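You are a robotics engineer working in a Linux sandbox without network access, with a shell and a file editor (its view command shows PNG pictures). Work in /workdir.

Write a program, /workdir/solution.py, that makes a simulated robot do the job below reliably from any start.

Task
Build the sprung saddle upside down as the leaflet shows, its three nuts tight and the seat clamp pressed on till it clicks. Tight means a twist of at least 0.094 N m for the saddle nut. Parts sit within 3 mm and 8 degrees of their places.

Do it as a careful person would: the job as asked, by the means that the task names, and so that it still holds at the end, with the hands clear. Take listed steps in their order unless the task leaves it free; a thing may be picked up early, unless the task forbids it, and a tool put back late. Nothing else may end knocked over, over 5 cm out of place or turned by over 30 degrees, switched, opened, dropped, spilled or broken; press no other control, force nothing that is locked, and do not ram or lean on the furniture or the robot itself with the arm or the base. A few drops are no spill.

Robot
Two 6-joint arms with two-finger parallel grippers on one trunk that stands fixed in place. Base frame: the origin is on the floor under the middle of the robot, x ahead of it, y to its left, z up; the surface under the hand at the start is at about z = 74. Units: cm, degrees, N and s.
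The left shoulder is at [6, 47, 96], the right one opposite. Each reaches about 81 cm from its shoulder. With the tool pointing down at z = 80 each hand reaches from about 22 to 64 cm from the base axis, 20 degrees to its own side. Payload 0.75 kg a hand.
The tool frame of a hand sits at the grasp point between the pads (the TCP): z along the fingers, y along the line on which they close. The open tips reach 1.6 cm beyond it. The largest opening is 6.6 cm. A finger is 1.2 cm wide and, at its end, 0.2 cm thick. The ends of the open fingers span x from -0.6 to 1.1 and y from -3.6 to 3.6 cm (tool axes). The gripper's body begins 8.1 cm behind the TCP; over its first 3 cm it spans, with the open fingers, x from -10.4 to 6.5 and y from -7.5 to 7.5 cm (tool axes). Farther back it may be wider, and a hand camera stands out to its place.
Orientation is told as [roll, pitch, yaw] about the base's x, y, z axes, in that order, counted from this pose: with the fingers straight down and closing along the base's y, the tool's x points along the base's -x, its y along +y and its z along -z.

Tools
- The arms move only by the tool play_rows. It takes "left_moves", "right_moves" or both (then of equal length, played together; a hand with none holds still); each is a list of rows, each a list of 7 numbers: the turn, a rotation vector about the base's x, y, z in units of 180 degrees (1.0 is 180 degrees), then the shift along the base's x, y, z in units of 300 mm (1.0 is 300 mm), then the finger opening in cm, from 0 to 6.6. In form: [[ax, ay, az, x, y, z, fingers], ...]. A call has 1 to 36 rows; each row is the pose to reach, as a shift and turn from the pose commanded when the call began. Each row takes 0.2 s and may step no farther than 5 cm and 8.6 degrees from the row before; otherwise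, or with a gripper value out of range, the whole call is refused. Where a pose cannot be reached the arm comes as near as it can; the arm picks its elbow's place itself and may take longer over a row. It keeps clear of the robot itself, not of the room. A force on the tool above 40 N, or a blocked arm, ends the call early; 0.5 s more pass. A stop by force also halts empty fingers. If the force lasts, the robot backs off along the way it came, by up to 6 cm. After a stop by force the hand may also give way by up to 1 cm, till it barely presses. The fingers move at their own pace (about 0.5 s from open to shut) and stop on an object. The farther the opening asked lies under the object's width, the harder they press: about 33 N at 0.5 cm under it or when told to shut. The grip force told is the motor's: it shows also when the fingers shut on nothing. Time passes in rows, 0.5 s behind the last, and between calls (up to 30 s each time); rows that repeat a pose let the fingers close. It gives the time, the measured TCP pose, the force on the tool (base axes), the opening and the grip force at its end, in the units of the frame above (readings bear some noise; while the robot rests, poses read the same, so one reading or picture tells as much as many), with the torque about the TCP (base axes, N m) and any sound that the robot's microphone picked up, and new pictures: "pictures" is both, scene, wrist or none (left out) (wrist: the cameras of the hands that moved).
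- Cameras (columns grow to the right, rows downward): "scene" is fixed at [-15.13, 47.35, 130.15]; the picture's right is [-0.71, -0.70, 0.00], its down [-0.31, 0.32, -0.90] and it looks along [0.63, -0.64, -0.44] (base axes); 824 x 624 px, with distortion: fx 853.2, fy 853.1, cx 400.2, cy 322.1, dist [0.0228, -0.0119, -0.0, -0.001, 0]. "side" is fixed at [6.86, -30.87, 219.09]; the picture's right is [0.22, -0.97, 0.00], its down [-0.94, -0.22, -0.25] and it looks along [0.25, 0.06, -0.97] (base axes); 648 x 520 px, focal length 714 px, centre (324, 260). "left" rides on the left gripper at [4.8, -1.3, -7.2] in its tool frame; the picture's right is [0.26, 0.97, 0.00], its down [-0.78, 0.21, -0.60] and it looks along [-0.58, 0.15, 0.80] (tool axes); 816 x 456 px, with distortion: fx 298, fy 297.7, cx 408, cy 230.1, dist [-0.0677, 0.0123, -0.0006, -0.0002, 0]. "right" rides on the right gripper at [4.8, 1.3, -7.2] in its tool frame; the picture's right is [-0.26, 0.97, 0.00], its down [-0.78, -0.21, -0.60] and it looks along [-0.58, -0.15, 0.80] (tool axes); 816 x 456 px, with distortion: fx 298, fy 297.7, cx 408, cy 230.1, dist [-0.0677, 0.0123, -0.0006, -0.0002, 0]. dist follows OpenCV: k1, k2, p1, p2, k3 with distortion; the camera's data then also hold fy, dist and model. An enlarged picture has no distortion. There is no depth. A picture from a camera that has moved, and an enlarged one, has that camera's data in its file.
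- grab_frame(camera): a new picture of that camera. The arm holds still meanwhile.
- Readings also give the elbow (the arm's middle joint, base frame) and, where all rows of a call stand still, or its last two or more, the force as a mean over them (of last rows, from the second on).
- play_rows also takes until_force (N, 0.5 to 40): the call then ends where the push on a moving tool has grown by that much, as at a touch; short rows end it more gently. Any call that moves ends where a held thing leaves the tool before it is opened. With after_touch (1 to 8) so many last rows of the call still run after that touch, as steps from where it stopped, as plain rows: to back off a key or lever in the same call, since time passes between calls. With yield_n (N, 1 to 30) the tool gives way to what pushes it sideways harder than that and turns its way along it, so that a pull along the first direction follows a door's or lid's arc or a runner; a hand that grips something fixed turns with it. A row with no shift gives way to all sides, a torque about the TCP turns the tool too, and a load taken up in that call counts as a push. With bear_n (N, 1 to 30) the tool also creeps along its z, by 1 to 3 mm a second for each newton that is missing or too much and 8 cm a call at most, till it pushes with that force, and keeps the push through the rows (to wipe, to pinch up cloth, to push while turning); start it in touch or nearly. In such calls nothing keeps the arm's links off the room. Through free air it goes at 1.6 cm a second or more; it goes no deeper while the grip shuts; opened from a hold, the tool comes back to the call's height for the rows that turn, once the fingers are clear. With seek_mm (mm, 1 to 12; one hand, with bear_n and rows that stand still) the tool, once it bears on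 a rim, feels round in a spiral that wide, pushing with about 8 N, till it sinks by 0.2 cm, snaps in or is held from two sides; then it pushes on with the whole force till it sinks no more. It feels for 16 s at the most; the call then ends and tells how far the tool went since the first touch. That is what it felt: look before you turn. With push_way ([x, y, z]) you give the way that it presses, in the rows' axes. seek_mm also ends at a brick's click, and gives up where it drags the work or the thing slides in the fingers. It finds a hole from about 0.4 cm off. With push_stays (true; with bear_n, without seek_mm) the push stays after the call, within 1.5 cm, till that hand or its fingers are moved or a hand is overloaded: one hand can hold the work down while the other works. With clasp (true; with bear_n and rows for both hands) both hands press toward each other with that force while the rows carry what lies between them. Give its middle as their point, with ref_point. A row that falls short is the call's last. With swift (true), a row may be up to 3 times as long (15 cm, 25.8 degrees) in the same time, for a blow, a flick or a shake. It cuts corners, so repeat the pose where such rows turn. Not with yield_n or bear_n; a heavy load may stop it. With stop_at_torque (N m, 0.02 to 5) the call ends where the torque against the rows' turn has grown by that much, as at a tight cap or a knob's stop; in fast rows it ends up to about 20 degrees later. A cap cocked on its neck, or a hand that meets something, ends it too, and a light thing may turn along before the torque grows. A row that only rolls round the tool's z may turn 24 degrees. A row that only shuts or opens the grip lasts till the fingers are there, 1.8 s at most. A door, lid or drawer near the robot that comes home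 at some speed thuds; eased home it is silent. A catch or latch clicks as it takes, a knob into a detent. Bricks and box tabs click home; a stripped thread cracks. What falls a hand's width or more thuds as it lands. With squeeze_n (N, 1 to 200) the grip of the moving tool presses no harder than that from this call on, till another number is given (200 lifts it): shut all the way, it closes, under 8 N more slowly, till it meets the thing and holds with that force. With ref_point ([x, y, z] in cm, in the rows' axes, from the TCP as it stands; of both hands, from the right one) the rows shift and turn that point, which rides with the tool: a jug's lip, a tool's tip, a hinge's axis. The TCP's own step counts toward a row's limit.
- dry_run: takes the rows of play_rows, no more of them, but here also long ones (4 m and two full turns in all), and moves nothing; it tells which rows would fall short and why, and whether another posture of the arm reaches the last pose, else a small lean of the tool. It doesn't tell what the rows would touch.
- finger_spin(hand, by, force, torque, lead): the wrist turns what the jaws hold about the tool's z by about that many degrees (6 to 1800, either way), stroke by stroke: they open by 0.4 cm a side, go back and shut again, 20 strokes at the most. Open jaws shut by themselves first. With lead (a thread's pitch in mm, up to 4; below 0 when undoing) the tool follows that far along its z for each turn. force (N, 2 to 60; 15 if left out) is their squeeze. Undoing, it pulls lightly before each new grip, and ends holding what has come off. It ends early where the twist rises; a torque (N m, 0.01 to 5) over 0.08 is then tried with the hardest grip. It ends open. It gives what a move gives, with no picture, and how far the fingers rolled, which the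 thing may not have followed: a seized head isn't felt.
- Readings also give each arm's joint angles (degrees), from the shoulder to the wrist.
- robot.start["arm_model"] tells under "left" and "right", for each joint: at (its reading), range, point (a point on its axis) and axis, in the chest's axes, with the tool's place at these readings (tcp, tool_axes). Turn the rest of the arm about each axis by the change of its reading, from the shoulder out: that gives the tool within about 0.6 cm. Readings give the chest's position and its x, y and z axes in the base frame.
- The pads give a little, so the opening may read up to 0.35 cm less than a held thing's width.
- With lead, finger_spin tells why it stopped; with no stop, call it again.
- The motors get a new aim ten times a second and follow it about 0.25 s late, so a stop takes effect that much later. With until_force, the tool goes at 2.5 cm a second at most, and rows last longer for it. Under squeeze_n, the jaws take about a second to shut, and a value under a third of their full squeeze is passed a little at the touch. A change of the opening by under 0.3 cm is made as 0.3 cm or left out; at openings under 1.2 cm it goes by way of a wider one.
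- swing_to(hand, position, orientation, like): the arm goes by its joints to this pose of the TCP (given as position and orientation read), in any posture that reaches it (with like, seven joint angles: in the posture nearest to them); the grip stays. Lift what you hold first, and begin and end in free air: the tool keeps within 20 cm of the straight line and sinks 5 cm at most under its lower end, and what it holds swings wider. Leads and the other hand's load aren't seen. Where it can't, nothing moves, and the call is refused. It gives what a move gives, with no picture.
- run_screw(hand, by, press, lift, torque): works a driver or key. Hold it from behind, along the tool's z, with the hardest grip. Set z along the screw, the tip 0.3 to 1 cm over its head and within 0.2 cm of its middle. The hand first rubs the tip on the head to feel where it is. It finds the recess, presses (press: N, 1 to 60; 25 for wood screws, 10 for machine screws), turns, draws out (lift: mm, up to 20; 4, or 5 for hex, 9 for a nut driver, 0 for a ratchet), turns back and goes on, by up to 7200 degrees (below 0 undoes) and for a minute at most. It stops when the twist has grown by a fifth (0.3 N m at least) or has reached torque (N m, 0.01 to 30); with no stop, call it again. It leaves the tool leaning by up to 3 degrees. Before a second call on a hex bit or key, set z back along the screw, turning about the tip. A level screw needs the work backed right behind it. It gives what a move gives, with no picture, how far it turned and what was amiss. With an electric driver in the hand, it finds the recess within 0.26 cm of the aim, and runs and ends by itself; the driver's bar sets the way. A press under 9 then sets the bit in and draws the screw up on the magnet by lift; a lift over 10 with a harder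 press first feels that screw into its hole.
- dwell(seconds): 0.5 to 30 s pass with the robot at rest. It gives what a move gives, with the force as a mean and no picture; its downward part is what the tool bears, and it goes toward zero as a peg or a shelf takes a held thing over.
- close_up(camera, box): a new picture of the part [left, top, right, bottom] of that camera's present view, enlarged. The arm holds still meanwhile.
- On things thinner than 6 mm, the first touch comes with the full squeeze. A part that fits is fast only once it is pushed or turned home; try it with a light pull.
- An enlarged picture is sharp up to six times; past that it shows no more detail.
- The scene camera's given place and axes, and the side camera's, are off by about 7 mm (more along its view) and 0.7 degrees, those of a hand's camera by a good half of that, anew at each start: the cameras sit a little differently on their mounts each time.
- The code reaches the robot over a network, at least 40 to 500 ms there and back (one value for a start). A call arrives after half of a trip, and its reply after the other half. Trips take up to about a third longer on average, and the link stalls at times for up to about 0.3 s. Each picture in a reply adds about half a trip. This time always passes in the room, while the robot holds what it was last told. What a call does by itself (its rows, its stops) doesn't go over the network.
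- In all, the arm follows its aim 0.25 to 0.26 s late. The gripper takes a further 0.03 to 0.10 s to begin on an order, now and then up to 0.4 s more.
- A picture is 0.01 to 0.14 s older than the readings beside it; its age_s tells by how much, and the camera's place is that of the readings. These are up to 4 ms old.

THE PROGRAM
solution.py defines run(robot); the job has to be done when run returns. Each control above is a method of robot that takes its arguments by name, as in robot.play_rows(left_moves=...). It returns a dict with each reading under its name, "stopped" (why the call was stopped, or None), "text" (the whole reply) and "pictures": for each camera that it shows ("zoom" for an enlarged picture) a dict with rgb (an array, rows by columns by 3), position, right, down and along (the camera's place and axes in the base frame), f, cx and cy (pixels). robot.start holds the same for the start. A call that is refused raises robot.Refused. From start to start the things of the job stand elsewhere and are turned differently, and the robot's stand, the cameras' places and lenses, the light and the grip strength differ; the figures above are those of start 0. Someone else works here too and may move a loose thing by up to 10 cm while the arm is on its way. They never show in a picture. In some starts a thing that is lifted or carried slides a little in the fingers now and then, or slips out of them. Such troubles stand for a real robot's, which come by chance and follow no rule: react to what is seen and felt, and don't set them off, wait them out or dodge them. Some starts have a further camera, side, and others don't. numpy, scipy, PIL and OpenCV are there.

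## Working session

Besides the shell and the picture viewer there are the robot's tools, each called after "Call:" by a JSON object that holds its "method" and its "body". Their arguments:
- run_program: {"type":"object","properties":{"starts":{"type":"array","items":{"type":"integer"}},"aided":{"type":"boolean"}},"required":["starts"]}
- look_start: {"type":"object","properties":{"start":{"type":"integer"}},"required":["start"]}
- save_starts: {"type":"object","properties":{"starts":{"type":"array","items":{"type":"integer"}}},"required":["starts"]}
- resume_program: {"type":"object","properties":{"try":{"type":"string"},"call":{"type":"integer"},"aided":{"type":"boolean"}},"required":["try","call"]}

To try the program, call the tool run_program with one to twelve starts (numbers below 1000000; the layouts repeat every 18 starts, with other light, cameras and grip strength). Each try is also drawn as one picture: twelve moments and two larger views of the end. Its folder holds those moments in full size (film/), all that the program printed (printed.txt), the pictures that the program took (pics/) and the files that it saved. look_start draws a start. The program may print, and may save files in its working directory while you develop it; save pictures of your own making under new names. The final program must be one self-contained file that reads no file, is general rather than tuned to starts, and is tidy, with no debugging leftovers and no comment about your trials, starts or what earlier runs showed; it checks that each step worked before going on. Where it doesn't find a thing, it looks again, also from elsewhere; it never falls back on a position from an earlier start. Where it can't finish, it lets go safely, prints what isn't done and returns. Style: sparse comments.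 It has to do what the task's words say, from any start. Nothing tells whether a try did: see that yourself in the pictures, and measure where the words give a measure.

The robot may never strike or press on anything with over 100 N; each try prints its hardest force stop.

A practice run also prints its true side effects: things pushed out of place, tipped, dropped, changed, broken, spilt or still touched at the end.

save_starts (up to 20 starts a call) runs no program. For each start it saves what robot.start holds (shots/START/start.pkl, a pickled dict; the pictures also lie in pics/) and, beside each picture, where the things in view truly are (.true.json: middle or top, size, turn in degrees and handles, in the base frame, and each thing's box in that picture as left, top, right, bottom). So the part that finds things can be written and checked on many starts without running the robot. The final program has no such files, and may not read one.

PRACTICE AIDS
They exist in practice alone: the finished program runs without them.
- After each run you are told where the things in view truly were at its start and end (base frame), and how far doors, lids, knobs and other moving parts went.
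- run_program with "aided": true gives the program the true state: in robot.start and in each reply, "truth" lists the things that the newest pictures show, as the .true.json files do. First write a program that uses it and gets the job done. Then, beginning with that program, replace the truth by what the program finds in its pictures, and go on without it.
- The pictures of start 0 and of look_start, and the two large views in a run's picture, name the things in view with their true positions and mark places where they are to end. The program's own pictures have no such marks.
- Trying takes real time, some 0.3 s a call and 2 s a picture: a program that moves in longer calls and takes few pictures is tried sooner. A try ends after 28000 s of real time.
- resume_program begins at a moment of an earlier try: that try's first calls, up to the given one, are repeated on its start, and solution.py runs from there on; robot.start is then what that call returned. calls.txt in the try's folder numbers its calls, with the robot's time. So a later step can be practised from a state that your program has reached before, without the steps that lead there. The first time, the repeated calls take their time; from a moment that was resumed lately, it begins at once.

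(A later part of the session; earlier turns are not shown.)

```bash
cd /workdir; ls runs; for i in runs/00[4-7]*; do head -1 $i/printed.txt; tail -1 $i/printed.txt; done; cut -c1-150 runs/004*/printed.txt
```

```text
002_start0
003_start0
004_start1
004_start2
004_start3
004_start4
1798185098.416342
54.529929876327515
1798185097.3154435
56.765666246414185
1798185098.2869935
53.64148235321045
1798185099.3056195
57.9497332572937
1798185098.416342
right t 3.9 p [ 45.53 -18.16  95.46] err [-0.47 -0.16 -0.54] [-0.6  0.8  0.2] q [36.1, 28.6, 0.0, 69.1, 0.0, 83.4, 35.9] F [-5.9, -3.5, -1.5] o 6.6 0.
right t 6.5 p [ 45.68 -18.08  95.46] err [-0.32 -0.08 -0.54] [-0.5  0.7  0.1] q [36.1, 28.8, 0.0, 68.8, 0.0, 83.3, 35.9] F [-5.7, -4.1, -1.6] o 6.6 0.
right t 9.1 p [ 45.72 -18.07  95.47] err [-0.28 -0.07 -0.53] [-0.5  0.7  0.1] q [36.0, 28.9, 0.0, 68.7, 0.0, 83.3, 35.9] F [-4.0, -3.8, 0.5] o 6.6 0.0
right t 11.7 p [ 45.75 -18.08  95.45] err [-0.25 -0.08 -0.55] [-0.5  0.7  0.1] q [36.0, 28.9, 0.0, 68.7, 0.0, 83.3, 35.9] F [-3.5, -2.5, -1.6] o 6.6 0
axis 0
right t 12.5 p [ 45.98 -18.07  95.38] err [-0.22 -0.07 -0.62] [-0.4  0.6  0.1] q [35.9, 29.3, 0.0, 68.2, 0.0, 83.3, 35.7] F [-6.9, -5.3, -1.3] o 6.6 0
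right t 13.3 p [ 46.17 -18.05  95.4 ] err [-0.23 -0.05 -0.6 ] [-0.4  0.5  0.1] q [35.8, 29.6, 0.0, 67.6, 0.0, 83.5, 35.6] F [-6.4, -4.7, -1.4] o 6.6 0
right t 14.1 p [ 46.34 -18.04  95.39] err [-0.26 -0.04 -0.61] [-0.4  0.6  0.1] q [35.7, 29.9, 0.0, 67.1, 0.0, 83.7, 35.5] F [-6.7, -4.9, -2.2] o 6.6 0
right t 14.9 p [ 46.47 -18.    95.39] err [-0.23  0.   -0.61] [-0.4  0.6  0.1] q [35.6, 30.3, 0.0, 66.6, 0.0, 83.9, 35.4] F [-6.7, -4.0, -2.4] o 6.6 0
right t 15.7 p [ 46.58 -18.07  95.4 ] err [-0.22 -0.07 -0.6 ] [-0.4  0.5  0.2] q [35.5, 30.3, 0.0, 66.4, 0.0, 84.0, 35.3] F [-5.2, -5.5, -1.2] o 6.6 0
right t 16.5 p [ 46.67 -18.04  95.44] err [-0.23 -0.04 -0.56] [-0.4  0.5  0.2] q [35.5, 30.5, 0.0, 66.0, 0.0, 84.2, 35.2] F [-6.1, -5.2, -1.5] o 6.6 0
right t 17.3 p [ 46.72 -18.03  95.46] err [-0.28 -0.03 -0.54] [-0.4  0.6  0.2] q [35.4, 30.6, 0.0, 65.8, 0.0, 84.3, 35.2] F [-6.4, -3.7, -2.3] o 6.6 0
right t 18.1 p [ 46.72 -18.02  95.47] err [-0.18 -0.02 -0.53] [-0.4  0.6  0.2] q [35.4, 30.6, 0.0, 65.8, 0.0, 84.3, 35.2] F [-4.2, -2.5, -0.1] o 6.6 0
right t 18.9 p [ 46.73 -18.02  95.45] err [-0.07 -0.02 -0.55] [-0.4  0.6  0.2] q [35.4, 30.7, 0.0, 65.8, 0.0, 84.3, 35.2] F [0.9, 0.3, 1.8] o 6.6 0.1 
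right t 19.7 p [ 46.68 -18.06  95.38] err [-0.02 -0.06 -0.62] [-0.5  0.7  0.2] q [35.4, 30.7, 0.0, 65.9, 0.0, 84.3, 35.2] F [2.8, 0.3, 1.6] o 6.6 0.0 
right t 20.5 p [ 46.6  -18.14  95.21] err [ 0.   -0.14 -0.79] [-0.6  0.9  0.2] q [35.4, 30.7, 0.0, 66.2, 0.0, 84.3, 35.2] F [3.1, 1.7, 2.4] o 6.6 0.0 
right t 21.3 p [ 46.41 -18.17  94.9 ] err [ 0.01 -0.17 -1.1 ] [-0.8  1.2  0.2] q [35.5, 30.7, 0.0, 66.8, 0.0, 84.0, 35.3] F [3.2, 2.9, 2.5] o 6.6 0.0 
right t 22.1 p [ 46.22 -18.17  94.6 ] err [ 0.02 -0.17 -1.4 ] [-1.   1.5  0.2] q [35.6, 30.7, 0.0, 67.4, 0.0, 83.8, 35.4] F [5.0, 3.0, 1.3] o 6.6 0.1 
right t 22.9 p [ 46.16 -18.16  94.49] err [ 0.06 -0.16 -1.51] [-1.1  1.6  0.2] q [35.7, 30.7, 0.0, 67.6, 0.0, 83.7, 35.4] F [5.0, 3.2, 1.4] o 6.6 0.1 
right t 23.7 p [ 46.08 -18.19  94.38] err [ 0.08 -0.19 -1.62] [-1.2  1.7  0.2] q [35.7, 30.6, 0.0, 67.9, 0.0, 83.6, 35.5] F [6.3, 3.2, 0.4] o 6.6 0.1 
axis 1
right t 24.5 p [ 45.95 -18.03  94.38] err [-0.05 -0.23 -1.62] [-1.2  1.7  0.1] q [35.9, 30.6, 0.0, 67.9, 0.0, 83.6, 35.7] F [2.0, 1.1, -0.5] o 6.6 0.1
right t 25.3 p [ 45.88 -17.89  94.37] err [-0.12 -0.29 -1.63] [-1.2  1.6  0.1] q [36.1, 30.6, 0.0, 67.9, 0.0, 83.6, 35.9] F [-2.0, -2.1, -1.4] o 6.6 0
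right t 26.1 p [ 45.89 -17.71  94.57] err [-0.11 -0.31 -1.43] [-1.   1.4  0.2] q [36.3, 30.6, 0.0, 67.5, 0.0, 83.6, 36.0] F [-4.8, -2.5, -1.9] o 6.6 0
right t 26.9 p [ 45.9  -17.59  94.64] err [-0.1  -0.29 -1.36] [-0.9  1.3  0.2] q [36.4, 30.6, 0.0, 67.4, 0.0, 83.6, 36.2] F [-3.6, -3.5, -1.8] o 6.6 0
right t 27.7 p [ 45.87 -17.44  94.77] err [-0.13 -0.24 -1.23] [-0.8  1.1  0.2] q [36.5, 30.6, 0.0, 67.2, 0.0, 83.7, 36.3] F [-4.0, -4.0, -2.2] o 6.6 0
right t 28.5 p [ 45.86 -17.33  94.84] err [-0.14 -0.23 -1.16] [-0.8  1.   0.2] q [36.6, 30.6, 0.0, 67.0, 0.0, 83.7, 36.4] F [-5.2, -4.4, -1.9] o 6.6 0
right t 29.3 p [ 45.86 -17.25  95.  ] err [-0.14 -0.25 -1.  ] [-0.7  1.   0.2] q [36.7, 30.6, 0.0, 66.7, 0.0, 83.9, 36.5] F [-5.5, -3.3, -3.0] o 6.6 0
right t 30.1 p [ 45.86 -17.24  95.01] err [-0.14 -0.14 -0.99] [-0.7  1.   0.2] q [36.7, 30.6, 0.0, 66.7, 0.0, 83.9, 36.5] F [-2.7, -2.7, -1.6] o 6.6 0
right t 30.9 p [ 45.87 -17.24  95.02] err [-0.13 -0.04 -0.98] [-0.7  0.9  0.2] q [36.7, 30.6, 0.0, 66.7, 0.0, 83.9, 36.5] F [-2.0, -2.0, -1.0] o 6.6 0
right t 31.7 p [ 45.9  -17.28  95.02] err [-0.1   0.02 -0.98] [-0.7  0.9  0.2] q [36.7, 30.6, 0.0, 66.6, 0.0, 83.9, 36.4] F [-1.1, 0.0, -0.1] o 6.6 0.
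right t 32.5 p [ 45.9 -17.3  95. ] err [-0.1  0.1 -1. ] [-0.7  1.   0.2] q [36.7, 30.6, 0.0, 66.7, 0.0, 83.9, 36.4] F [2.4, 2.6, 0.6] o 6.6 0.0 None
right t 33.3 p [ 45.87 -17.56  94.8 ] err [-0.13  0.04 -1.2 ] [-0.9  1.3  0.1] q [36.4, 30.6, 0.0, 67.1, 0.0, 83.9, 36.2] F [4.2, 2.8, 1.0] o 6.6 0.1 
right t 34.1 p [ 45.85 -17.74  94.53] err [-0.15  0.06 -1.47] [-1.1  1.5  0.1] q [36.3, 30.6, 0.0, 67.6, 0.0, 83.7, 36.1] F [5.8, 3.5, 0.9] o 6.6 0.1 
right t 34.9 p [ 45.92 -17.86  94.52] err [-0.08  0.04 -1.48] [-1.1  1.6  0.1] q [36.1, 30.6, 0.0, 67.6, 0.0, 83.7, 35.9] F [5.3, 4.4, 2.1] o 6.6 0.0 
right t 35.7 p [ 45.86 -17.95  94.35] err [-0.14  0.05 -1.65] [-1.2  1.7  0.1] q [36.1, 30.6, 0.0, 68.0, 0.0, 83.6, 35.9] F [5.2, 4.9, 1.7] o 6.6 0.0 
axis 2
right t 36.5 p [ 45.86 -17.96  94.36] err [-0.14  0.04 -1.84] [-1.2  1.7  0.1] q [36.0, 30.6, 0.0, 68.0, 0.1, 83.6, 35.9] F [2.4, 1.0, -1.0] o 6.6 0.0
right t 37.3 p [ 45.83 -17.99  94.38] err [-0.17  0.01 -2.02] [-1.3  1.8  0.1] q [36.0, 30.6, 0.0, 68.0, 0.1, 83.7, 35.9] F [-0.6, -0.6, -2.9] o 6.6 0
right t 38.1 p [ 45.79 -18.05  94.48] err [-0.21 -0.05 -2.12] [-1.4  2.   0.1] q [36.0, 30.6, 0.0, 67.8, 0.1, 84.1, 35.8] F [-1.9, -0.7, -3.2] o 6.6 0
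right t 38.9 p [ 45.82 -18.07  94.6 ] err [-0.18 -0.07 -2.1 ] [-1.4  2.   0.1] q [36.0, 30.5, 0.0, 67.6, 0.1, 84.4, 35.8] F [-0.2, -0.2, -3.7] o 6.6 0
right t 39.7 p [ 45.83 -18.06  94.74] err [-0.17 -0.06 -2.06] [-1.4  2.   0.1] q [36.0, 30.5, 0.0, 67.4, 0.1, 84.6, 35.8] F [-2.0, -1.5, -3.9] o 6.6 0
right t 40.5 p [ 45.84 -18.06  94.78] err [-0.16 -0.06 -2.12] [-1.4  2.   0.1] q [36.0, 30.5, 0.0, 67.3, 0.1, 84.6, 35.8] F [-1.1, -0.4, -3.1] o 6.6 0
right t 41.3 p [ 45.81 -18.1   94.82] err [-0.19 -0.1  -2.18] [-1.4  2.   0.1] q [36.0, 30.5, 0.0, 67.3, 0.1, 84.7, 35.8] F [0.3, 0.5, -1.8] o 6.6 0.0
right t 42.1 p [ 45.81 -18.1   94.84] err [-0.19 -0.1  -2.06] [-1.4  2.   0.1] q [36.0, 30.5, 0.0, 67.3, 0.1, 84.8, 35.8] F [2.6, 2.1, -1.2] o 6.6 0.0
right t 42.9 p [ 45.81 -18.1   94.86] err [-0.19 -0.1  -1.94] [-1.4  2.   0.1] q [36.0, 30.4, 0.0, 67.3, 0.1, 84.8, 35.8] F [4.3, 3.4, -0.4] o 6.6 0.0
right t 43.7 p [ 45.83 -18.09  94.87] err [-0.17 -0.09 -1.83] [-1.4  1.9  0.1] q [36.0, 30.4, 0.0, 67.3, 0.1, 84.7, 35.8] F [5.7, 3.5, 1.0] o 6.6 0.1 
right t 44.5 p [ 45.86 -18.07  94.87] err [-0.14 -0.07 -1.73] [-1.3  1.8  0.1] q [36.0, 30.4, 0.0, 67.3, 0.1, 84.6, 35.8] F [4.8, 4.9, 1.1] o 6.6 0.1 
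right t 45.3 p [ 45.88 -18.04  94.74] err [-0.12 -0.04 -1.66] [-1.2  1.7  0.1] q [36.0, 30.4, 0.0, 67.6, 0.1, 84.2, 35.8] F [5.9, 4.4, 1.3] o 6.6 0.0 
right t 46.0 p [ 45.86 -18.06  94.49] err [-0.14 -0.06 -1.71] [-1.2  1.7  0.1] q [36.0, 30.4, 0.0, 68.0, 0.1, 83.7, 35.8] F [5.6, 4.4, 1.2] o 6.6 0.0 
right t 46.9 p [ 45.86 -18.06  94.45] err [-0.14 -0.06 -1.65] [-1.2  1.7  0.1] q [35.9, 30.4, 0.0, 68.1, 0.1, 83.6, 35.8] F [5.4, 4.1, 1.9] o 6.6 0.1 
right t 47.6 p [ 45.9  -18.06  94.42] err [-0.1  -0.06 -1.58] [-1.1  1.6  0.1] q [35.9, 30.4, 0.0, 68.2, 0.1, 83.4, 35.8] F [4.5, 4.2, 1.8] o 6.6 0.1 
dither
right t 48.6 p [ 42.28 -17.95  96.91] err [ 0.28  0.05 -2.09] [-1.3  1.7  0.2] q [38.7, 23.8, 0.0, 74.3, 0.0, 84.1, 38.4] F [6.1, 4.5, 0.5] o 6.6 0.1 
right t 51.8 p [ 41.96 -18.08  97.09] err [-0.04 -0.08 -1.91] [-1.5  1.9  0.2] q [38.8, 23.2, 0.0, 74.8, 0.0, 84.5, 38.5] F [2.6, 2.0, -1.9] o 6.6 0.1
right t 52.8 p [ 45.5  -18.17  95.45] err [-0.5  -0.17 -0.55] [-0.7  1.   0.1] q [36.1, 28.6, 0.0, 69.1, 0.1, 83.5, 35.9] F [-5.4, -4.0, -0.6] o 6.6 0
right t 56.0 p [ 45.85 -18.06  94.89] err [-0.15 -0.06 -1.11] [-0.8  1.1  0.1] q [36.0, 29.7, 0.0, 68.4, 0.1, 83.2, 35.8] F [-2.5, -1.6, 0.3] o 6.6 0.
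right t 57.2 p [ 49.72 -21.94  91.76] err [-0.28  0.06 -0.24] [-0.2  0.5  0.1] q [29.8, 32.8, 0.0, 69.3, 0.1, 78.5, 29.6] F [0.8, 0.8, 2.3] o 6.6 0.0 
right t 60.4 p [ 49.73 -22.13  90.71] err [-0.27 -0.13 -1.29] [-0.7  1.4  0.2] q [29.6, 33.8, 0.0, 69.5, 0.1, 78.2, 29.4] F [-0.9, -0.4, -0.6] o 6.6 0
right t 61.6 p [ 45.86 -18.35  93.17] err [-0.14 -0.35 -2.83] [-1.8  2.6  0.2] q [35.7, 31.3, 0.0, 69.1, 0.1, 82.8, 35.4] F [0.6, -0.7, -3.1] o 6.6 0.
right t 64.8 p [ 45.93 -18.19  93.92] err [-0.07 -0.19 -2.08] [-1.4  2.   0.1] q [35.8, 30.9, 0.0, 68.3, 0.1, 83.3, 35.6] F [3.7, 1.6, -0.5] o 6.6 0.1
54.529929876327515
1798185097.3154435
right t 3.4 p [ 45.87 -17.89  93.77] err [-0.13  0.11 -2.23] [-1.5  2.1 -0.1] q [36.1, 31.3, 0.0, 68.0, 0.1, 83.4, 36.1] F [7.8, 6.4, 0.6] o 6.61 0.0 
right t 6.0 p [ 45.85 -17.95  93.78] err [-0.15  0.05 -2.22] [-1.5  2.1 -0.1] q [36.1, 31.1, 0.0, 68.2, 0.1, 83.3, 36.1] F [8.4, 5.2, 1.3] o 6.61 0.1 
right t 8.7 p [ 45.84 -17.98  93.81] err [-0.16  0.02 -2.19] [-1.5  2.1 -0.1] q [36.0, 31.1, 0.0, 68.3, 0.1, 83.3, 36.1] F [7.1, 4.0, -0.1] o 6.61 0.1
right t 11.3 p [ 45.85 -18.02  93.85] err [-0.15 -0.02 -2.15] [-1.4  2.1 -0.1] q [36.0, 31.0, 0.0, 68.3, 0.1, 83.3, 36.0] F [5.0, 4.0, -0.3] o 6.61 0.
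axis 0
right t 12.2 p [ 45.88 -18.06  93.87] err [-0.32 -0.06 -2.13] [-1.4  2.   0. ] q [36.0, 31.0, 0.0, 68.3, 0.1, 83.3, 35.9] F [0.2, 0.8, -2.4] o 6.61 0.
right t 13.0 p [ 46.09 -18.02  94.16] err [-0.31 -0.02 -1.84] [-1.2  1.7  0. ] q [35.8, 30.9, 0.0, 67.8, 0.1, 83.4, 35.8] F [-4.4, -2.2, -2.6] o 6.61 
right t 13.9 p [ 46.27 -18.07  94.33] err [-0.33 -0.07 -1.67] [-1.   1.5 -0.1] q [35.6, 30.9, 0.0, 67.4, 0.1, 83.5, 35.6] F [-5.0, -2.2, -3.2] o 6.61 
right t 14.7 p [ 46.4  -18.07  94.61] err [-0.3  -0.07 -1.39] [-0.9  1.3 -0.1] q [35.6, 30.9, 0.0, 66.9, 0.1, 83.8, 35.6] F [-3.9, -3.2, -2.9] o 6.61 
right t 15.6 p [ 46.47 -18.11  94.67] err [-0.33 -0.11 -1.33] [-0.8  1.2 -0.1] q [35.5, 30.9, 0.0, 66.8, 0.1, 83.8, 35.5] F [-5.0, -3.8, -3.2] o 6.61 
right t 16.5 p [ 46.52 -18.1   94.8 ] err [-0.38 -0.1  -1.2 ] [-0.8  1.2  0. ] q [35.5, 30.9, 0.0, 66.5, 0.1, 84.0, 35.5] F [-5.8, -2.8, -2.4] o 6.61 
right t 17.3 p [ 46.64 -18.07  94.98] err [-0.36 -0.07 -1.02] [-0.7  1.   0. ] q [35.4, 30.9, 0.0, 66.2, 0.1, 84.1, 35.4] F [-6.7, -4.7, -2.8] o 6.61 
right t 18.4 p [ 46.68 -18.07  95.03] err [-0.22 -0.07 -0.97] [-0.6  0.9  0. ] q [35.4, 31.0, 0.0, 66.1, 0.1, 84.1, 35.4] F [-4.3, -2.4, -1.1] o 6.61 
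right t 19.3 p [ 46.69 -18.07  95.03] err [-0.11 -0.07 -0.97] [-0.6  0.9 -0.1] q [35.4, 31.0, 0.0, 66.1, 0.1, 84.1, 35.4] F [-1.0, -1.9, 0.1] o 6.61 0
right t 20.1 p [ 46.69 -18.08  95.02] err [-0.01 -0.08 -0.98] [-0.6  0.9 -0.1] q [35.4, 31.0, 0.0, 66.1, 0.1, 84.1, 35.4] F [1.6, 1.2, 1.3] o 6.61 0.1
right t 21.0 p [ 46.68 -18.08  95.01] err [ 0.08 -0.08 -0.99] [-0.6  1.   0. ] q [35.4, 31.0, 0.0, 66.1, 0.1, 84.1, 35.4] F [1.5, 1.3, 1.4] o 6.61 0.1
right t 21.9 p [ 46.46 -18.1   94.67] err [ 0.06 -0.1  -1.33] [-0.9  1.3  0. ] q [35.5, 31.0, 0.0, 66.8, 0.1, 83.9, 35.5] F [6.1, 3.3, 1.3] o 6.61 0.0
right t 22.7 p [ 46.26 -18.12  94.36] err [ 0.06 -0.12 -1.64] [-1.1  1.6  0. ] q [35.6, 30.9, 0.0, 67.4, 0.1, 83.6, 35.6] F [6.4, 5.5, 1.5] o 6.61 0.1
right t 23.6 p [ 46.23 -18.07  94.32] err [ 0.13 -0.07 -1.68] [-1.1  1.5  0. ] q [35.7, 30.9, 0.0, 67.5, 0.1, 83.5, 35.7] F [7.1, 3.9, 0.8] o 6.61 0.1
right t 24.4 p [ 46.02 -18.11  94.01] err [ 0.02 -0.11 -1.99] [-1.3  1.9  0. ] q [35.8, 30.9, 0.0, 68.1, 0.1, 83.3, 35.8] F [7.7, 5.0, 1.0] o 6.61 0.0
axis 1
right t 25.3 p [ 45.93 -18.03  94.03] err [-0.07 -0.23 -1.97] [-1.3  1.8  0. ] q [35.9, 30.9, 0.0, 68.1, 0.1, 83.3, 35.9] F [2.3, 1.2, -0.7] o 6.61 0.
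right t 26.1 p [ 45.88 -17.93  94.05] err [-0.12 -0.33 -1.95] [-1.3  1.8  0. ] q [36.1, 30.9, 0.0, 68.1, 0.1, 83.3, 36.0] F [-0.8, -0.2, -1.9] o 6.61 
right t 27.0 p [ 45.87 -17.71  94.22] err [-0.13 -0.31 -1.78] [-1.1  1.6  0. ] q [36.3, 30.8, 0.0, 67.8, 0.1, 83.3, 36.2] F [-4.0, -3.2, -3.1] o 6.61 
right t 27.9 p [ 45.89 -17.56  94.43] err [-0.11 -0.26 -1.57] [-1.   1.4  0. ] q [36.4, 30.8, 0.0, 67.4, 0.1, 83.4, 36.3] F [-5.0, -2.8, -2.6] o 6.61 
right t 28.7 p [ 45.87 -17.46  94.49] err [-0.13 -0.26 -1.51] [-0.9  1.3  0. ] q [36.5, 30.8, 0.0, 67.3, 0.1, 83.5, 36.5] F [-5.1, -3.7, -3.5] o 6.61 
right t 29.6 p [ 45.86 -17.44  94.54] err [-0.14 -0.34 -1.46] [-0.9  1.3  0. ] q [36.6, 30.8, 0.0, 67.2, 0.1, 83.6, 36.5] F [-5.1, -3.2, -3.0] o 6.61 
right t 30.4 p [ 45.8  -17.33  94.57] err [-0.2  -0.33 -1.43] [-0.9  1.3  0. ] q [36.7, 30.8, 0.0, 67.2, 0.1, 83.6, 36.7] F [-5.6, -3.3, -2.4] o 6.61 
right t 31.3 p [ 45.81 -17.32  94.6 ] err [-0.19 -0.22 -1.4 ] [-0.9  1.2  0. ] q [36.7, 30.8, 0.0, 67.1, 0.1, 83.6, 36.7] F [-4.5, -2.3, -2.6] o 6.61 
right t 32.2 p [ 45.82 -17.31  94.62] err [-0.18 -0.11 -1.38] [-0.9  1.2  0. ] q [36.7, 30.8, 0.0, 67.1, 0.1, 83.6, 36.7] F [-3.7, -2.3, -2.0] o 6.61 
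right t 33.1 p [ 45.82 -17.29  94.63] err [-0.18  0.01 -1.37] [-0.8  1.2  0. ] q [36.7, 30.8, 0.0, 67.0, 0.1, 83.6, 36.7] F [0.0, 0.2, -0.8] o 6.61 0.
right t 33.9 p [ 45.83 -17.3   94.64] err [-0.17  0.1  -1.36] [-0.8  1.2  0. ] q [36.7, 30.8, 0.0, 67.0, 0.1, 83.6, 36.7] F [-0.3, -0.2, 0.1] o 6.61 0
right t 34.8 p [ 45.89 -17.45  94.61] err [-0.11  0.15 -1.39] [-0.9  1.3  0. ] q [36.5, 30.8, 0.0, 67.1, 0.1, 83.6, 36.5] F [4.8, 4.0, 1.9] o 6.61 0.0
right t 35.6 p [ 45.83 -17.72  94.26] err [-0.17  0.08 -1.74] [-1.1  1.6  0. ] q [36.3, 30.8, 0.0, 67.8, 0.1, 83.4, 36.3] F [6.3, 4.4, 1.3] o 6.61 0.0
right t 36.7 p [ 45.78 -17.88  94.06] err [-0.22  0.02 -1.94] [-1.3  1.8  0. ] q [36.2, 30.8, 0.0, 68.2, 0.1, 83.2, 36.1] F [7.6, 5.4, 1.2] o 6.61 0.1
right t 37.6 p [ 45.84 -17.96  94.07] err [-0.16  0.04 -1.93] [-1.3  1.8  0. ] q [36.1, 30.8, 0.0, 68.3, 0.1, 83.2, 36.0] F [5.8, 5.4, 0.7] o 6.61 0.0
axis 2
right t 38.4 p [ 45.85 -17.97  94.08] err [-0.15  0.03 -2.12] [-1.3  1.8  0. ] q [36.0, 30.7, 0.0, 68.3, 0.1, 83.2, 36.0] F [2.7, 2.5, -2.1] o 6.61 0.
right t 39.3 p [ 45.81 -18.04  94.11] err [-0.19 -0.04 -2.29] [-1.4  2.   0. ] q [36.0, 30.7, 0.0, 68.3, 0.1, 83.5, 36.0] F [-0.3, 0.1, -3.7] o 6.61 0
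right t 40.1 p [ 45.73 -18.09  94.19] err [-0.27 -0.09 -2.41] [-1.5  2.2 -0.1] q [36.0, 30.7, 0.0, 68.1, 0.1, 83.9, 36.0] F [-2.4, -1.0, -2.3] o 6.61 
right t 41.0 p [ 45.76 -18.06  94.32] err [-0.24 -0.06 -2.38] [-1.5  2.1 -0.1] q [36.0, 30.7, 0.0, 67.9, 0.1, 84.0, 36.0] F [0.0, 0.4, -3.5] o 6.61 0.
right t 42.0 p [ 45.74 -18.08  94.36] err [-0.26 -0.08 -2.44] [-1.5  2.2 -0.1] q [36.0, 30.7, 0.0, 67.9, 0.1, 84.2, 36.0] F [-0.2, -1.0, -3.0] o 6.61 
right t 42.8 p [ 45.76 -18.08  94.58] err [-0.24 -0.08 -2.32] [-1.5  2.1 -0.1] q [36.0, 30.6, 0.0, 67.5, 0.1, 84.5, 36.0] F [-2.0, -2.5, -3.3] o 6.61 
right t 43.7 p [ 45.75 -18.1   94.63] err [-0.25 -0.1  -2.37] [-1.5  2.2 -0.1] q [36.0, 30.6, 0.0, 67.4, 0.1, 84.7, 36.0] F [-0.3, -0.9, -3.1] o 6.61 
< truncated lines 124-160 >
....03 -0.16 -1.73] [-1.2  1.6  0. ] q [35.7, 31.0, 0.0, 67.5, 0.0, 83.6, 35.6] F [6.0, 4.0, 2.1] o 6.61 0.0
right t 22.6 p [ 46.13 -18.14  94.18] err [ 0.03 -0.14 -1.82] [-1.3  1.8  0. ] q [35.7, 31.0, 0.0, 67.7, 0.0, 83.5, 35.7] F [6.8, 4.7, 1.1] o 6.61 0.0
right t 23.4 p [ 46.06 -18.13  94.15] err [ 0.06 -0.13 -1.85] [-1.3  1.8  0. ] q [35.8, 30.9, 0.0, 67.8, 0.0, 83.5, 35.8] F [7.7, 4.2, 1.3] o 6.61 0.1
axis 1
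right t 24.2 p [ 45.95 -18.    94.13] err [-0.05 -0.2  -1.87] [-1.3  1.8  0. ] q [36.0, 30.9, 0.0, 67.9, 0.0, 83.5, 35.9] F [3.5, 2.5, -0.3] o 6.61 0.
right t 25.1 p [ 45.86 -17.85  94.16] err [-0.14 -0.25 -1.84] [-1.3  1.8  0. ] q [36.2, 30.9, 0.0, 67.9, 0.0, 83.5, 36.1] F [-1.8, -1.6, -3.1] o 6.61 
right t 25.9 p [ 45.81 -17.64  94.26] err [-0.19 -0.24 -1.74] [-1.2  1.6  0. ] q [36.4, 30.9, 0.0, 67.7, 0.0, 83.5, 36.3] F [-4.0, -3.0, -3.4] o 6.61 
right t 26.7 p [ 45.81 -17.59  94.3 ] err [-0.19 -0.29 -1.7 ] [-1.2  1.6  0. ] q [36.5, 30.9, 0.0, 67.6, 0.0, 83.5, 36.4] F [-3.4, -3.1, -2.7] o 6.61 
right t 27.5 p [ 45.84 -17.5   94.48] err [-0.16 -0.3  -1.52] [-1.1  1.4  0. ] q [36.5, 30.9, 0.0, 67.3, 0.0, 83.7, 36.4] F [-4.1, -3.7, -2.6] o 6.61 
right t 28.3 p [ 45.84 -17.29  94.67] err [-0.16 -0.19 -1.33] [-0.9  1.2  0. ] q [36.7, 30.9, 0.0, 66.9, 0.0, 83.8, 36.6] F [-5.0, -3.3, -3.2] o 6.61 
right t 29.1 p [ 45.9  -17.19  94.88] err [-0.1  -0.19 -1.12] [-0.8  1.   0. ] q [36.8, 30.9, 0.0, 66.5, 0.0, 83.9, 36.7] F [-5.5, -4.7, -2.0] o 6.61 
right t 30.0 p [ 45.91 -17.17  94.9 ] err [-0.09 -0.07 -1.1 ] [-0.8  1.   0. ] q [36.8, 30.9, 0.0, 66.4, 0.0, 83.9, 36.7] F [-1.9, -1.6, -0.4] o 6.61 
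right t 30.8 p [ 45.91 -17.18  94.9 ] err [-0.09  0.02 -1.1 ] [-0.8  1.   0. ] q [36.8, 30.9, 0.0, 66.4, 0.0, 83.9, 36.7] F [1.9, 1.6, 1.0] o 6.61 0.1
right t 31.6 p [ 45.9  -17.18  94.89] err [-0.1   0.12 -1.11] [-0.8  1.   0. ] q [36.8, 30.9, 0.0, 66.5, 0.0, 83.9, 36.7] F [3.3, 1.8, 1.0] o 6.61 0.0
right t 32.5 p [ 45.95 -17.26  94.87] err [-0.05  0.14 -1.13] [-0.8  1.  -0.1] q [36.7, 30.9, 0.0, 66.5, 0.0, 83.9, 36.7] F [3.9, 3.9, 1.3] o 6.61 0.0
right t 33.3 p [ 45.93 -17.46  94.63] err [-0.07  0.14 -1.37] [-1.   1.3 -0.1] q [36.5, 30.9, 0.0, 67.0, 0.0, 83.8, 36.5] F [5.9, 4.4, 1.9] o 6.61 0.0
right t 34.1 p [ 45.9  -17.77  94.27] err [-0.1   0.03 -1.73] [-1.2  1.6 -0.1] q [36.3, 30.9, 0.0, 67.7, 0.0, 83.5, 36.3] F [6.7, 5.1, 2.1] o 6.61 0.0
right t 35.0 p [ 45.86 -17.85  94.17] err [-0.14  0.05 -1.83] [-1.3  1.7 -0.1] q [36.2, 30.8, 0.0, 67.9, 0.0, 83.5, 36.2] F [7.0, 5.6, 1.1] o 6.61 0.1
right t 35.8 p [ 45.86 -18.    94.05] err [-0.14  0.   -1.95] [-1.4  1.9 -0.1] q [36.1, 30.8, 0.0, 68.2, 0.0, 83.4, 36.1] F [7.7, 5.3, 1.5] o 6.61 0.0
axis 2
right t 36.6 p [ 45.86 -18.02  94.05] err [-0.14 -0.02 -2.15] [-1.4  1.9 -0.2] q [36.0, 30.8, 0.0, 68.2, 0.0, 83.3, 36.1] F [3.6, 3.1, -1.7] o 6.61 0.
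right t 37.4 p [ 45.79 -18.06  94.09] err [-0.21 -0.06 -2.31] [-1.5  2.  -0.2] q [36.0, 30.8, 0.0, 68.2, 0.0, 83.6, 36.1] F [0.3, 0.0, -3.2] o 6.61 0.
right t 38.2 p [ 45.8  -18.05  94.27] err [-0.2  -0.05 -2.33] [-1.5  2.1 -0.2] q [36.0, 30.8, 0.0, 67.9, 0.0, 84.0, 36.1] F [-2.2, -1.4, -4.0] o 6.61 
right t 39.1 p [ 45.8  -18.05  94.4 ] err [-0.2  -0.05 -2.3 ] [-1.6  2.1 -0.2] q [36.0, 30.7, 0.0, 67.7, 0.0, 84.2, 36.1] F [-2.1, -2.1, -3.0] o 6.61 
right t 39.9 p [ 45.81 -18.07  94.47] err [-0.19 -0.07 -2.33] [-1.5  2.  -0.2] q [36.0, 30.7, 0.0, 67.6, 0.0, 84.3, 36.1] F [-0.7, 0.0, -2.5] o 6.61 0
right t 40.7 p [ 45.8  -18.08  94.51] err [-0.2  -0.08 -2.39] [-1.6  2.1 -0.2] q [36.0, 30.7, 0.0, 67.5, 0.0, 84.4, 36.1] F [2.1, 0.8, -2.0] o 6.61 0.
right t 41.5 p [ 45.78 -18.1   94.64] err [-0.22 -0.1  -2.36] [-1.6  2.2 -0.2] q [36.0, 30.7, 0.0, 67.3, 0.0, 84.7, 36.1] F [-1.9, -1.0, -4.1] o 6.61 
right t 42.3 p [ 45.79 -18.1   94.68] err [-0.21 -0.1  -2.22] [-1.6  2.1 -0.2] q [36.0, 30.7, 0.0, 67.3, 0.0, 84.8, 36.1] F [0.4, 0.9, -1.5] o 6.61 0.
right t 43.1 p [ 45.81 -18.07  94.68] err [-0.19 -0.07 -2.12] [-1.6  2.1 -0.2] q [36.0, 30.6, 0.0, 67.3, 0.0, 84.8, 36.1] F [3.0, 2.0, -0.3] o 6.61 0.
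right t 44.0 p [ 45.88 -18.03  94.71] err [-0.12 -0.03 -1.99] [-1.4  1.9 -0.2] q [36.0, 30.6, 0.0, 67.3, 0.0, 84.5, 36.1] F [5.7, 3.6, 1.3] o 6.61 0.0
right t 44.8 p [ 45.88 -18.02  94.71] err [-0.12 -0.02 -1.89] [-1.4  1.9 -0.2] q [36.0, 30.6, 0.0, 67.3, 0.0, 84.5, 36.1] F [5.0, 3.8, 1.2] o 6.61 0.1
right t 45.6 p [ 45.95 -17.97  94.64] err [-0.05  0.03 -1.76] [-1.3  1.7 -0.1] q [36.0, 30.6, 0.0, 67.4, 0.0, 84.1, 36.1] F [5.6, 5.6, 1.7] o 6.61 0.1
right t 46.4 p [ 45.95 -18.01  94.54] err [-0.05 -0.01 -1.66] [-1.2  1.6 -0.2] q [36.0, 30.6, 0.0, 67.7, 0.0, 83.8, 36.1] F [6.0, 4.4, 1.8] o 6.61 0.1
right t 47.2 p [ 45.9  -18.04  94.41] err [-0.1  -0.04 -1.69] [-1.3  1.7 -0.2] q [36.0, 30.5, 0.0, 68.0, 0.0, 83.6, 36.1] F [7.2, 4.8, 1.6] o 6.61 0.1
right t 48.0 p [ 45.92 -18.03  94.4 ] err [-0.08 -0.03 -1.6 ] [-1.2  1.6 -0.2] q [36.0, 30.5, 0.0, 68.0, 0.0, 83.5, 36.1] F [5.6, 4.8, 1.9] o 6.61 0.1
dither
right t 49.1 p [ 42.4  -17.92  96.95] err [ 0.4   0.08 -2.05] [-1.3  1.5  0. ] q [38.7, 23.8, 0.0, 74.1, 0.0, 84.1, 38.6] F [6.2, 5.4, 1.1] o 6.61 0.1
right t 52.3 p [ 41.97 -18.06  97.1 ] err [-0.03 -0.06 -1.9 ] [-1.6  1.9  0. ] q [38.8, 23.2, 0.0, 74.8, 0.0, 84.5, 38.8] F [4.2, 2.8, -0.6] o 6.61 0.
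right t 53.3 p [ 45.47 -18.09  95.5 ] err [-0.53 -0.09 -0.5 ] [-0.8  1.  -0.1] q [36.2, 28.7, 0.0, 68.9, 0.0, 83.7, 36.3] F [-7.4, -5.1, -2.0] o 6.61 
right t 56.5 p [ 45.92 -18.09  94.92] err [-0.08 -0.09 -1.08] [-0.8  1.1 -0.1] q [35.9, 29.7, 0.0, 68.3, 0.0, 83.3, 36.0] F [-0.1, -0.1, -1.5] o 6.61 
right t 57.7 p [ 49.86 -21.95  91.97] err [-0.14  0.05 -0.03] [-0.2  0.4 -0.2] q [29.7, 32.9, 0.0, 68.7, 0.0, 78.9, 29.9] F [-0.5, -0.1, 2.4] o 6.61 0
right t 61.0 p [ 49.74 -22.09  90.75] err [-0.26 -0.09 -1.25] [-0.8  1.3 -0.2] q [29.7, 33.9, 0.0, 69.4, 0.0, 78.3, 29.8] F [0.5, 0.6, 0.3] o 6.61 0.0
right t 62.2 p [ 45.81 -18.35  93.24] err [-0.19 -0.35 -2.76] [-1.8  2.5  0. ] q [35.7, 31.2, 0.0, 69.2, 0.0, 82.7, 35.7] F [1.0, 0.6, -3.5] o 6.61 0.
right t 65.4 p [ 45.85 -18.18  94.  ] err [-0.15 -0.18 -2.  ] [-1.4  1.9  0. ] q [35.9, 30.6, 0.0, 68.7, 0.0, 83.1, 35.8] F [1.0, 0.0, -1.6] o 6.61 0.
53.64148235321045
1798185099.3056195
right t 3.6 p [ 45.51 -18.2   95.3 ] err [-0.49 -0.2  -0.7 ] [-0.8  1.2  0. ] q [36.0, 28.8, 0.0, 69.1, 0.1, 83.6, 36.0] F [-7.6, -4.8, -0.9] o 6.6 0.
right t 6.4 p [ 45.63 -18.17  95.27] err [-0.37 -0.17 -0.73] [-0.7  1.1  0. ] q [36.0, 29.0, 0.0, 68.9, 0.1, 83.4, 35.9] F [-5.5, -3.7, -0.2] o 6.6 0.
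right t 9.1 p [ 45.68 -18.15  95.28] err [-0.32 -0.15 -0.72] [-0.6  1.   0. ] q [36.0, 29.0, 0.0, 68.8, 0.1, 83.4, 35.9] F [-4.6, -2.7, -0.2] o 6.6 0.
right t 11.8 p [ 45.73 -18.14  95.31] err [-0.27 -0.14 -0.69] [-0.6  1.   0. ] q [35.9, 29.1, 0.0, 68.7, 0.2, 83.4, 35.9] F [-3.9, -2.0, 0.3] o 6.6 0.
axis 0
right t 12.8 p [ 45.87 -18.09  95.26] err [-0.33 -0.09 -0.74] [-0.5  0.9  0.1] q [35.9, 29.3, 0.0, 68.3, 0.2, 83.4, 35.8] F [-7.8, -4.5, -2.6] o 6.6 0
right t 13.8 p [ 46.1  -18.08  95.24] err [-0.3  -0.08 -0.76] [-0.4  0.8  0.1] q [35.7, 29.6, 0.0, 67.8, 0.2, 83.5, 35.6] F [-7.4, -4.8, -1.8] o 6.6 0
right t 14.8 p [ 46.29 -18.09  95.23] err [-0.31 -0.09 -0.77] [-0.4  0.8  0.1] q [35.6, 30.0, 0.0, 67.2, 0.2, 83.7, 35.5] F [-7.9, -5.3, -1.8] o 6.6 0
right t 15.7 p [ 46.4  -18.1   95.29] err [-0.3  -0.1  -0.71] [-0.5  0.9  0.1] q [35.5, 30.2, 0.0, 66.8, 0.2, 84.0, 35.4] F [-7.3, -4.9, -2.3] o 6.6 0
right t 16.7 p [ 46.49 -18.05  95.2 ] err [-0.31 -0.05 -0.8 ] [-0.5  0.9  0.1] q [35.5, 30.5, 0.0, 66.5, 0.2, 84.0, 35.4] F [-8.6, -5.8, -2.9] o 6.6 0
right t 17.6 p [ 46.6  -18.08  95.25] err [-0.3  -0.08 -0.75] [-0.5  0.9  0.1] q [35.4, 30.6, 0.0, 66.2, 0.2, 84.2, 35.3] F [-9.2, -5.0, -2.1] o 6.6 0
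right t 18.6 p [ 46.69 -18.03  95.24] err [-0.31 -0.03 -0.76] [-0.4  0.9  0.1] q [35.4, 30.9, 0.0, 65.8, 0.2, 84.3, 35.2] F [-7.5, -5.1, -1.9] o 6.6 0
right t 19.6 p [ 46.77 -18.06  95.27] err [-0.13 -0.06 -0.73] [-0.4  0.9  0.1] q [35.3, 30.9, 0.0, 65.6, 0.2, 84.4, 35.2] F [-3.0, -1.7, -0.1] o 6.6 0
right t 20.5 p [ 46.78 -18.06  95.26] err [-0.02 -0.06 -0.74] [-0.4  0.9  0.1] q [35.3, 31.0, 0.0, 65.6, 0.2, 84.4, 35.2] F [1.9, 2.4, 1.3] o 6.6 0.0 
right t 21.5 p [ 46.73 -18.07  95.19] err [ 0.03 -0.07 -0.81] [-0.5  1.   0.1] q [35.3, 31.0, 0.0, 65.7, 0.2, 84.4, 35.2] F [4.2, 1.6, 2.8] o 6.6 0.0 
right t 22.4 p [ 46.63 -18.17  94.94] err [ 0.03 -0.17 -1.06] [-0.7  1.2  0.1] q [35.3, 31.0, 0.0, 66.2, 0.2, 84.2, 35.2] F [5.1, 3.3, 1.9] o 6.6 0.0 
right t 23.3 p [ 46.45 -18.17  94.69] err [ 0.05 -0.17 -1.31] [-0.9  1.5  0. ] q [35.4, 31.0, 0.0, 66.7, 0.2, 84.1, 35.3] F [5.7, 3.8, 1.5] o 6.6 0.0 
right t 24.3 p [ 46.28 -18.21  94.36] err [ 0.08 -0.21 -1.64] [-1.1  1.7  0. ] q [35.5, 31.0, 0.0, 67.3, 0.2, 83.8, 35.4] F [6.3, 4.1, 1.5] o 6.6 0.1 
right t 25.2 p [ 46.19 -18.21  94.27] err [ 0.09 -0.21 -1.73] [-1.1  1.8  0. ] q [35.6, 31.0, 0.0, 67.5, 0.2, 83.7, 35.4] F [7.1, 4.8, 1.6] o 6.6 0.1 
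right t 26.2 p [ 46.07 -18.09  94.19] err [ 0.07 -0.09 -1.81] [-1.2  1.9  0. ] q [35.7, 30.9, 0.0, 67.7, 0.2, 83.6, 35.6] F [7.5, 5.6, 1.1] o 6.6 0.1 
axis 1
right t 27.1 p [ 45.99 -18.03  94.22] err [-0.01 -0.23 -1.78] [-1.2  1.9  0. ] q [35.8, 30.9, 0.0, 67.8, 0.2, 83.6, 35.7] F [4.3, 3.4, 0.5] o 6.6 0.0 
right t 28.0 p [ 45.9  -17.91  94.21] err [-0.1  -0.31 -1.79] [-1.2  1.9  0. ] q [36.0, 30.9, 0.0, 67.8, 0.2, 83.6, 35.9] F [-0.5, -0.8, -2.2] o 6.6 0
right t 29.0 p [ 45.86 -17.67  94.39] err [-0.14 -0.27 -1.61] [-1.   1.7  0. ] q [36.3, 30.9, 0.0, 67.5, 0.2, 83.7, 36.2] F [-4.1, -3.9, -3.1] o 6.6 0
right t 29.9 p [ 45.89 -17.61  94.46] err [-0.11 -0.31 -1.54] [-1.   1.6  0. ] q [36.3, 30.9, 0.0, 67.3, 0.2, 83.7, 36.3] F [-5.2, -3.1, -3.1] o 6.6 0
right t 30.8 p [ 45.87 -17.47  94.63] err [-0.13 -0.27 -1.37] [-0.9  1.5  0. ] q [36.5, 30.9, 0.0, 67.0, 0.2, 83.8, 36.4] F [-5.3, -4.7, -3.0] o 6.6 0
right t 31.8 p [ 45.88 -17.45  94.66] err [-0.12 -0.35 -1.34] [-0.8  1.4  0. ] q [36.5, 30.9, 0.0, 67.0, 0.2, 83.8, 36.4] F [-4.1, -3.8, -2.9] o 6.6 0
right t 32.7 p [ 45.87 -17.28  94.87] err [-0.13 -0.28 -1.13] [-0.7  1.3  0. ] q [36.6, 30.9, 0.0, 66.5, 0.2, 84.1, 36.6] F [-5.9, -5.1, -3.0] o 6.6 0
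right t 33.6 p [ 45.88 -17.27  94.89] err [-0.12 -0.17 -1.11] [-0.7  1.3  0. ] q [36.6, 30.9, 0.0, 66.5, 0.2, 84.1, 36.6] F [-1.6, -0.8, 0.0] o 6.6 0.
right t 34.6 p [ 45.88 -17.26  94.89] err [-0.12 -0.06 -1.11] [-0.7  1.3  0. ] q [36.6, 30.9, 0.0, 66.5, 0.2, 84.1, 36.6] F [-0.4, -0.2, -0.2] o 6.6 0
right t 35.5 p [ 45.86 -17.28  94.84] err [-0.14  0.02 -1.16] [-0.8  1.3  0. ] q [36.6, 30.9, 0.0, 66.5, 0.2, 84.1, 36.6] F [3.8, 4.7, 2.3] o 6.6 0.0 
right t 36.5 p [ 45.85 -17.35  94.75] err [-0.15  0.05 -1.25] [-0.8  1.4  0. ] q [36.6, 30.9, 0.0, 66.7, 0.2, 84.1, 36.5] F [5.1, 4.4, 2.1] o 6.6 0.0 
right t 37.4 p [ 45.85 -17.53  94.54] err [-0.15  0.07 -1.46] [-1.   1.6  0. ] q [36.4, 30.9, 0.0, 67.1, 0.2, 83.9, 36.3] F [6.3, 4.1, 1.6] o 6.6 0.1 
right t 38.4 p [ 45.86 -17.74  94.3 ] err [-0.14  0.06 -1.7 ] [-1.1  1.8  0. ] q [36.2, 30.9, 0.0, 67.6, 0.2, 83.6, 36.1] F [5.9, 5.5, 1.6] o 6.6 0.1 
right t 39.3 p [ 45.93 -17.86  94.27] err [-0.07  0.04 -1.73] [-1.1  1.8  0. ] q [36.0, 30.9, 0.0, 67.7, 0.2, 83.6, 35.9] F [5.4, 3.4, -0.1] o 6.6 0.1
right t 40.3 p [ 45.89 -17.9   94.22] err [-0.11  0.1  -1.78] [-1.1  1.9  0. ] q [36.0, 30.8, 0.0, 67.8, 0.2, 83.6, 35.9] F [6.7, 5.3, 1.7] o 6.6 0.2 
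axis 2
right t 41.2 p [ 45.88 -17.91  94.22] err [-0.12  0.09 -1.98] [-1.2  1.9  0. ] q [36.0, 30.8, 0.0, 67.9, 0.2, 83.6, 35.9] F [6.0, 5.6, -0.3] o 6.6 0.1
right t 42.2 p [ 45.83 -17.96  94.22] err [-0.17  0.04 -2.18] [-1.3  2.   0. ] q [36.0, 30.8, 0.0, 67.9, 0.2, 83.7, 35.9] F [3.6, 3.6, -1.1] o 6.6 0.0
right t 43.1 p [ 45.77 -18.07  94.25] err [-0.23 -0.07 -2.35] [-1.4  2.2  0. ] q [36.0, 30.8, 0.0, 67.9, 0.2, 84.0, 35.9] F [0.5, 0.8, -2.3] o 6.6 0.0
right t 44.0 p [ 45.71 -18.11  94.31] err [-0.29 -0.11 -2.39] [-1.5  2.4  0. ] q [36.0, 30.7, 0.0, 67.9, 0.2, 84.3, 35.9] F [-0.5, -0.7, -2.9] o 6.6 0
right t 45.0 p [ 45.73 -18.11  94.36] err [-0.27 -0.11 -2.44] [-1.5  2.4  0. ] q [36.0, 30.7, 0.0, 67.8, 0.2, 84.3, 35.9] F [0.4, -0.4, -3.3] o 6.6 0.
right t 45.9 p [ 45.74 -18.08  94.57] err [-0.26 -0.08 -2.33] [-1.5  2.3  0. ] q [35.9, 30.7, 0.0, 67.5, 0.2, 84.6, 35.8] F [-2.4, -1.4, -2.9] o 6.6 0
right t 46.9 p [ 45.73 -18.1   94.62] err [-0.27 -0.1  -2.38] [-1.5  2.4  0. ] q [35.9, 30.6, 0.0, 67.4, 0.2, 84.8, 35.8] F [-0.8, -0.5, -3.5] o 6.6 0
right t 47.8 p [ 45.77 -18.09  94.66] err [-0.23 -0.09 -2.24] [-1.5  2.3  0. ] q [35.9, 30.6, 0.0, 67.4, 0.2, 84.8, 35.8] F [-0.6, -0.1, -2.7] o 6.6 0
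right t 48.7 p [ 45.78 -18.09  94.69] err [-0.22 -0.09 -2.11] [-1.4  2.3  0. ] q [35.9, 30.6, 0.0, 67.3, 0.2, 84.8, 35.8] F [3.3, 2.7, -0.6] o 6.6 0.1
right t 49.7 p [ 45.8  -18.08  94.71] err [-0.2  -0.08 -1.99] [-1.4  2.2  0. ] q [35.9, 30.6, 0.0, 67.3, 0.2, 84.7, 35.8] F [3.4, 3.4, -0.7] o 6.6 0.1
right t 50.6 p [ 45.81 -18.08  94.74] err [-0.19 -0.08 -1.86] [-1.3  2.1  0. ] q [35.9, 30.6, 0.0, 67.3, 0.2, 84.6, 35.8] F [3.6, 3.2, 0.0] o 6.6 0.1 
right t 51.5 p [ 45.89 -18.01  94.74] err [-0.11 -0.01 -1.66] [-1.2  1.9  0. ] q [35.9, 30.5, 0.0, 67.3, 0.2, 84.4, 35.8] F [4.7, 2.7, 0.5] o 6.6 0.0 
right t 52.5 p [ 45.98 -17.97  94.68] err [-0.02  0.03 -1.52] [-1.   1.7  0. ] q [35.9, 30.5, 0.0, 67.4, 0.2, 84.0, 35.8] F [6.5, 3.6, 1.0] o 6.6 0.1 
right t 53.4 p [ 45.95 -18.    94.56] err [-0.05  0.   -1.54] [-1.   1.7  0. ] q [35.9, 30.5, 0.0, 67.7, 0.2, 83.8, 35.8] F [7.2, 5.1, 0.8] o 6.6 0.1 
right t 54.4 p [ 45.94 -18.02  94.44] err [-0.06 -0.02 -1.56] [-1.   1.7  0. ] q [35.9, 30.5, 0.0, 68.0, 0.2, 83.5, 35.8] F [7.5, 4.5, 1.8] o 6.6 0.1 
dither
right t 55.5 p [ 42.35 -17.91  97.08] err [ 0.35  0.09 -1.92] [-1.1  1.7  0. ] q [38.6, 23.7, 0.0, 74.0, 0.2, 84.3, 38.5] F [6.3, 3.7, 0.9] o 6.6 0.1 
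right t 58.8 p [ 42.01 -18.12  97.27] err [ 0.01 -0.12 -1.73] [-1.3  1.9  0. ] q [38.6, 23.1, 0.0, 74.7, 0.2, 84.6, 38.6] F [3.2, 1.7, -0.5] o 6.6 0.2
right t 60.0 p [ 45.56 -18.18  95.27] err [-0.44 -0.18 -0.73] [-0.7  1.3  0. ] q [36.0, 28.9, 0.0, 69.0, 0.2, 83.6, 35.9] F [-8.0, -4.1, -2.5] o 6.6 0
right t 63.3 p [ 45.83 -18.06  94.57] err [-0.17 -0.06 -1.43] [-0.9  1.5  0. ] q [35.9, 30.1, 0.0, 68.4, 0.2, 83.3, 35.8] F [1.7, 1.9, 0.6] o 6.6 0.1 
right t 64.7 p [ 49.72 -21.94  91.68] err [-0.28  0.06 -0.32] [-0.2  0.7  0. ] q [29.7, 33.0, 0.0, 69.1, 0.2, 78.7, 29.6] F [-0.5, 0.4, 1.3] o 6.6 0.1
right t 68.0 p [ 49.71 -22.03  90.74] err [-0.29 -0.03 -1.26] [-0.6  1.5  0. ] q [29.6, 34.0, 0.0, 69.2, 0.2, 78.5, 29.5] F [1.8, 2.1, -0.4] o 6.6 0.1
right t 69.3 p [ 45.8  -18.25  93.37] err [-0.2  -0.25 -2.63] [-1.7  2.6  0. ] q [35.7, 31.2, 0.0, 68.9, 0.2, 83.0, 35.6] F [-1.0, -1.1, -3.9] o 6.6 0
right t 72.7 p [ 45.9  -18.18  94.07] err [-0.1  -0.18 -1.93] [-1.2  2.   0. ] q [35.8, 30.7, 0.0, 68.4, 0.2, 83.3, 35.7] F [4.1, 3.1, 0.0] o 6.6 0.1 
57.9497332572937
```

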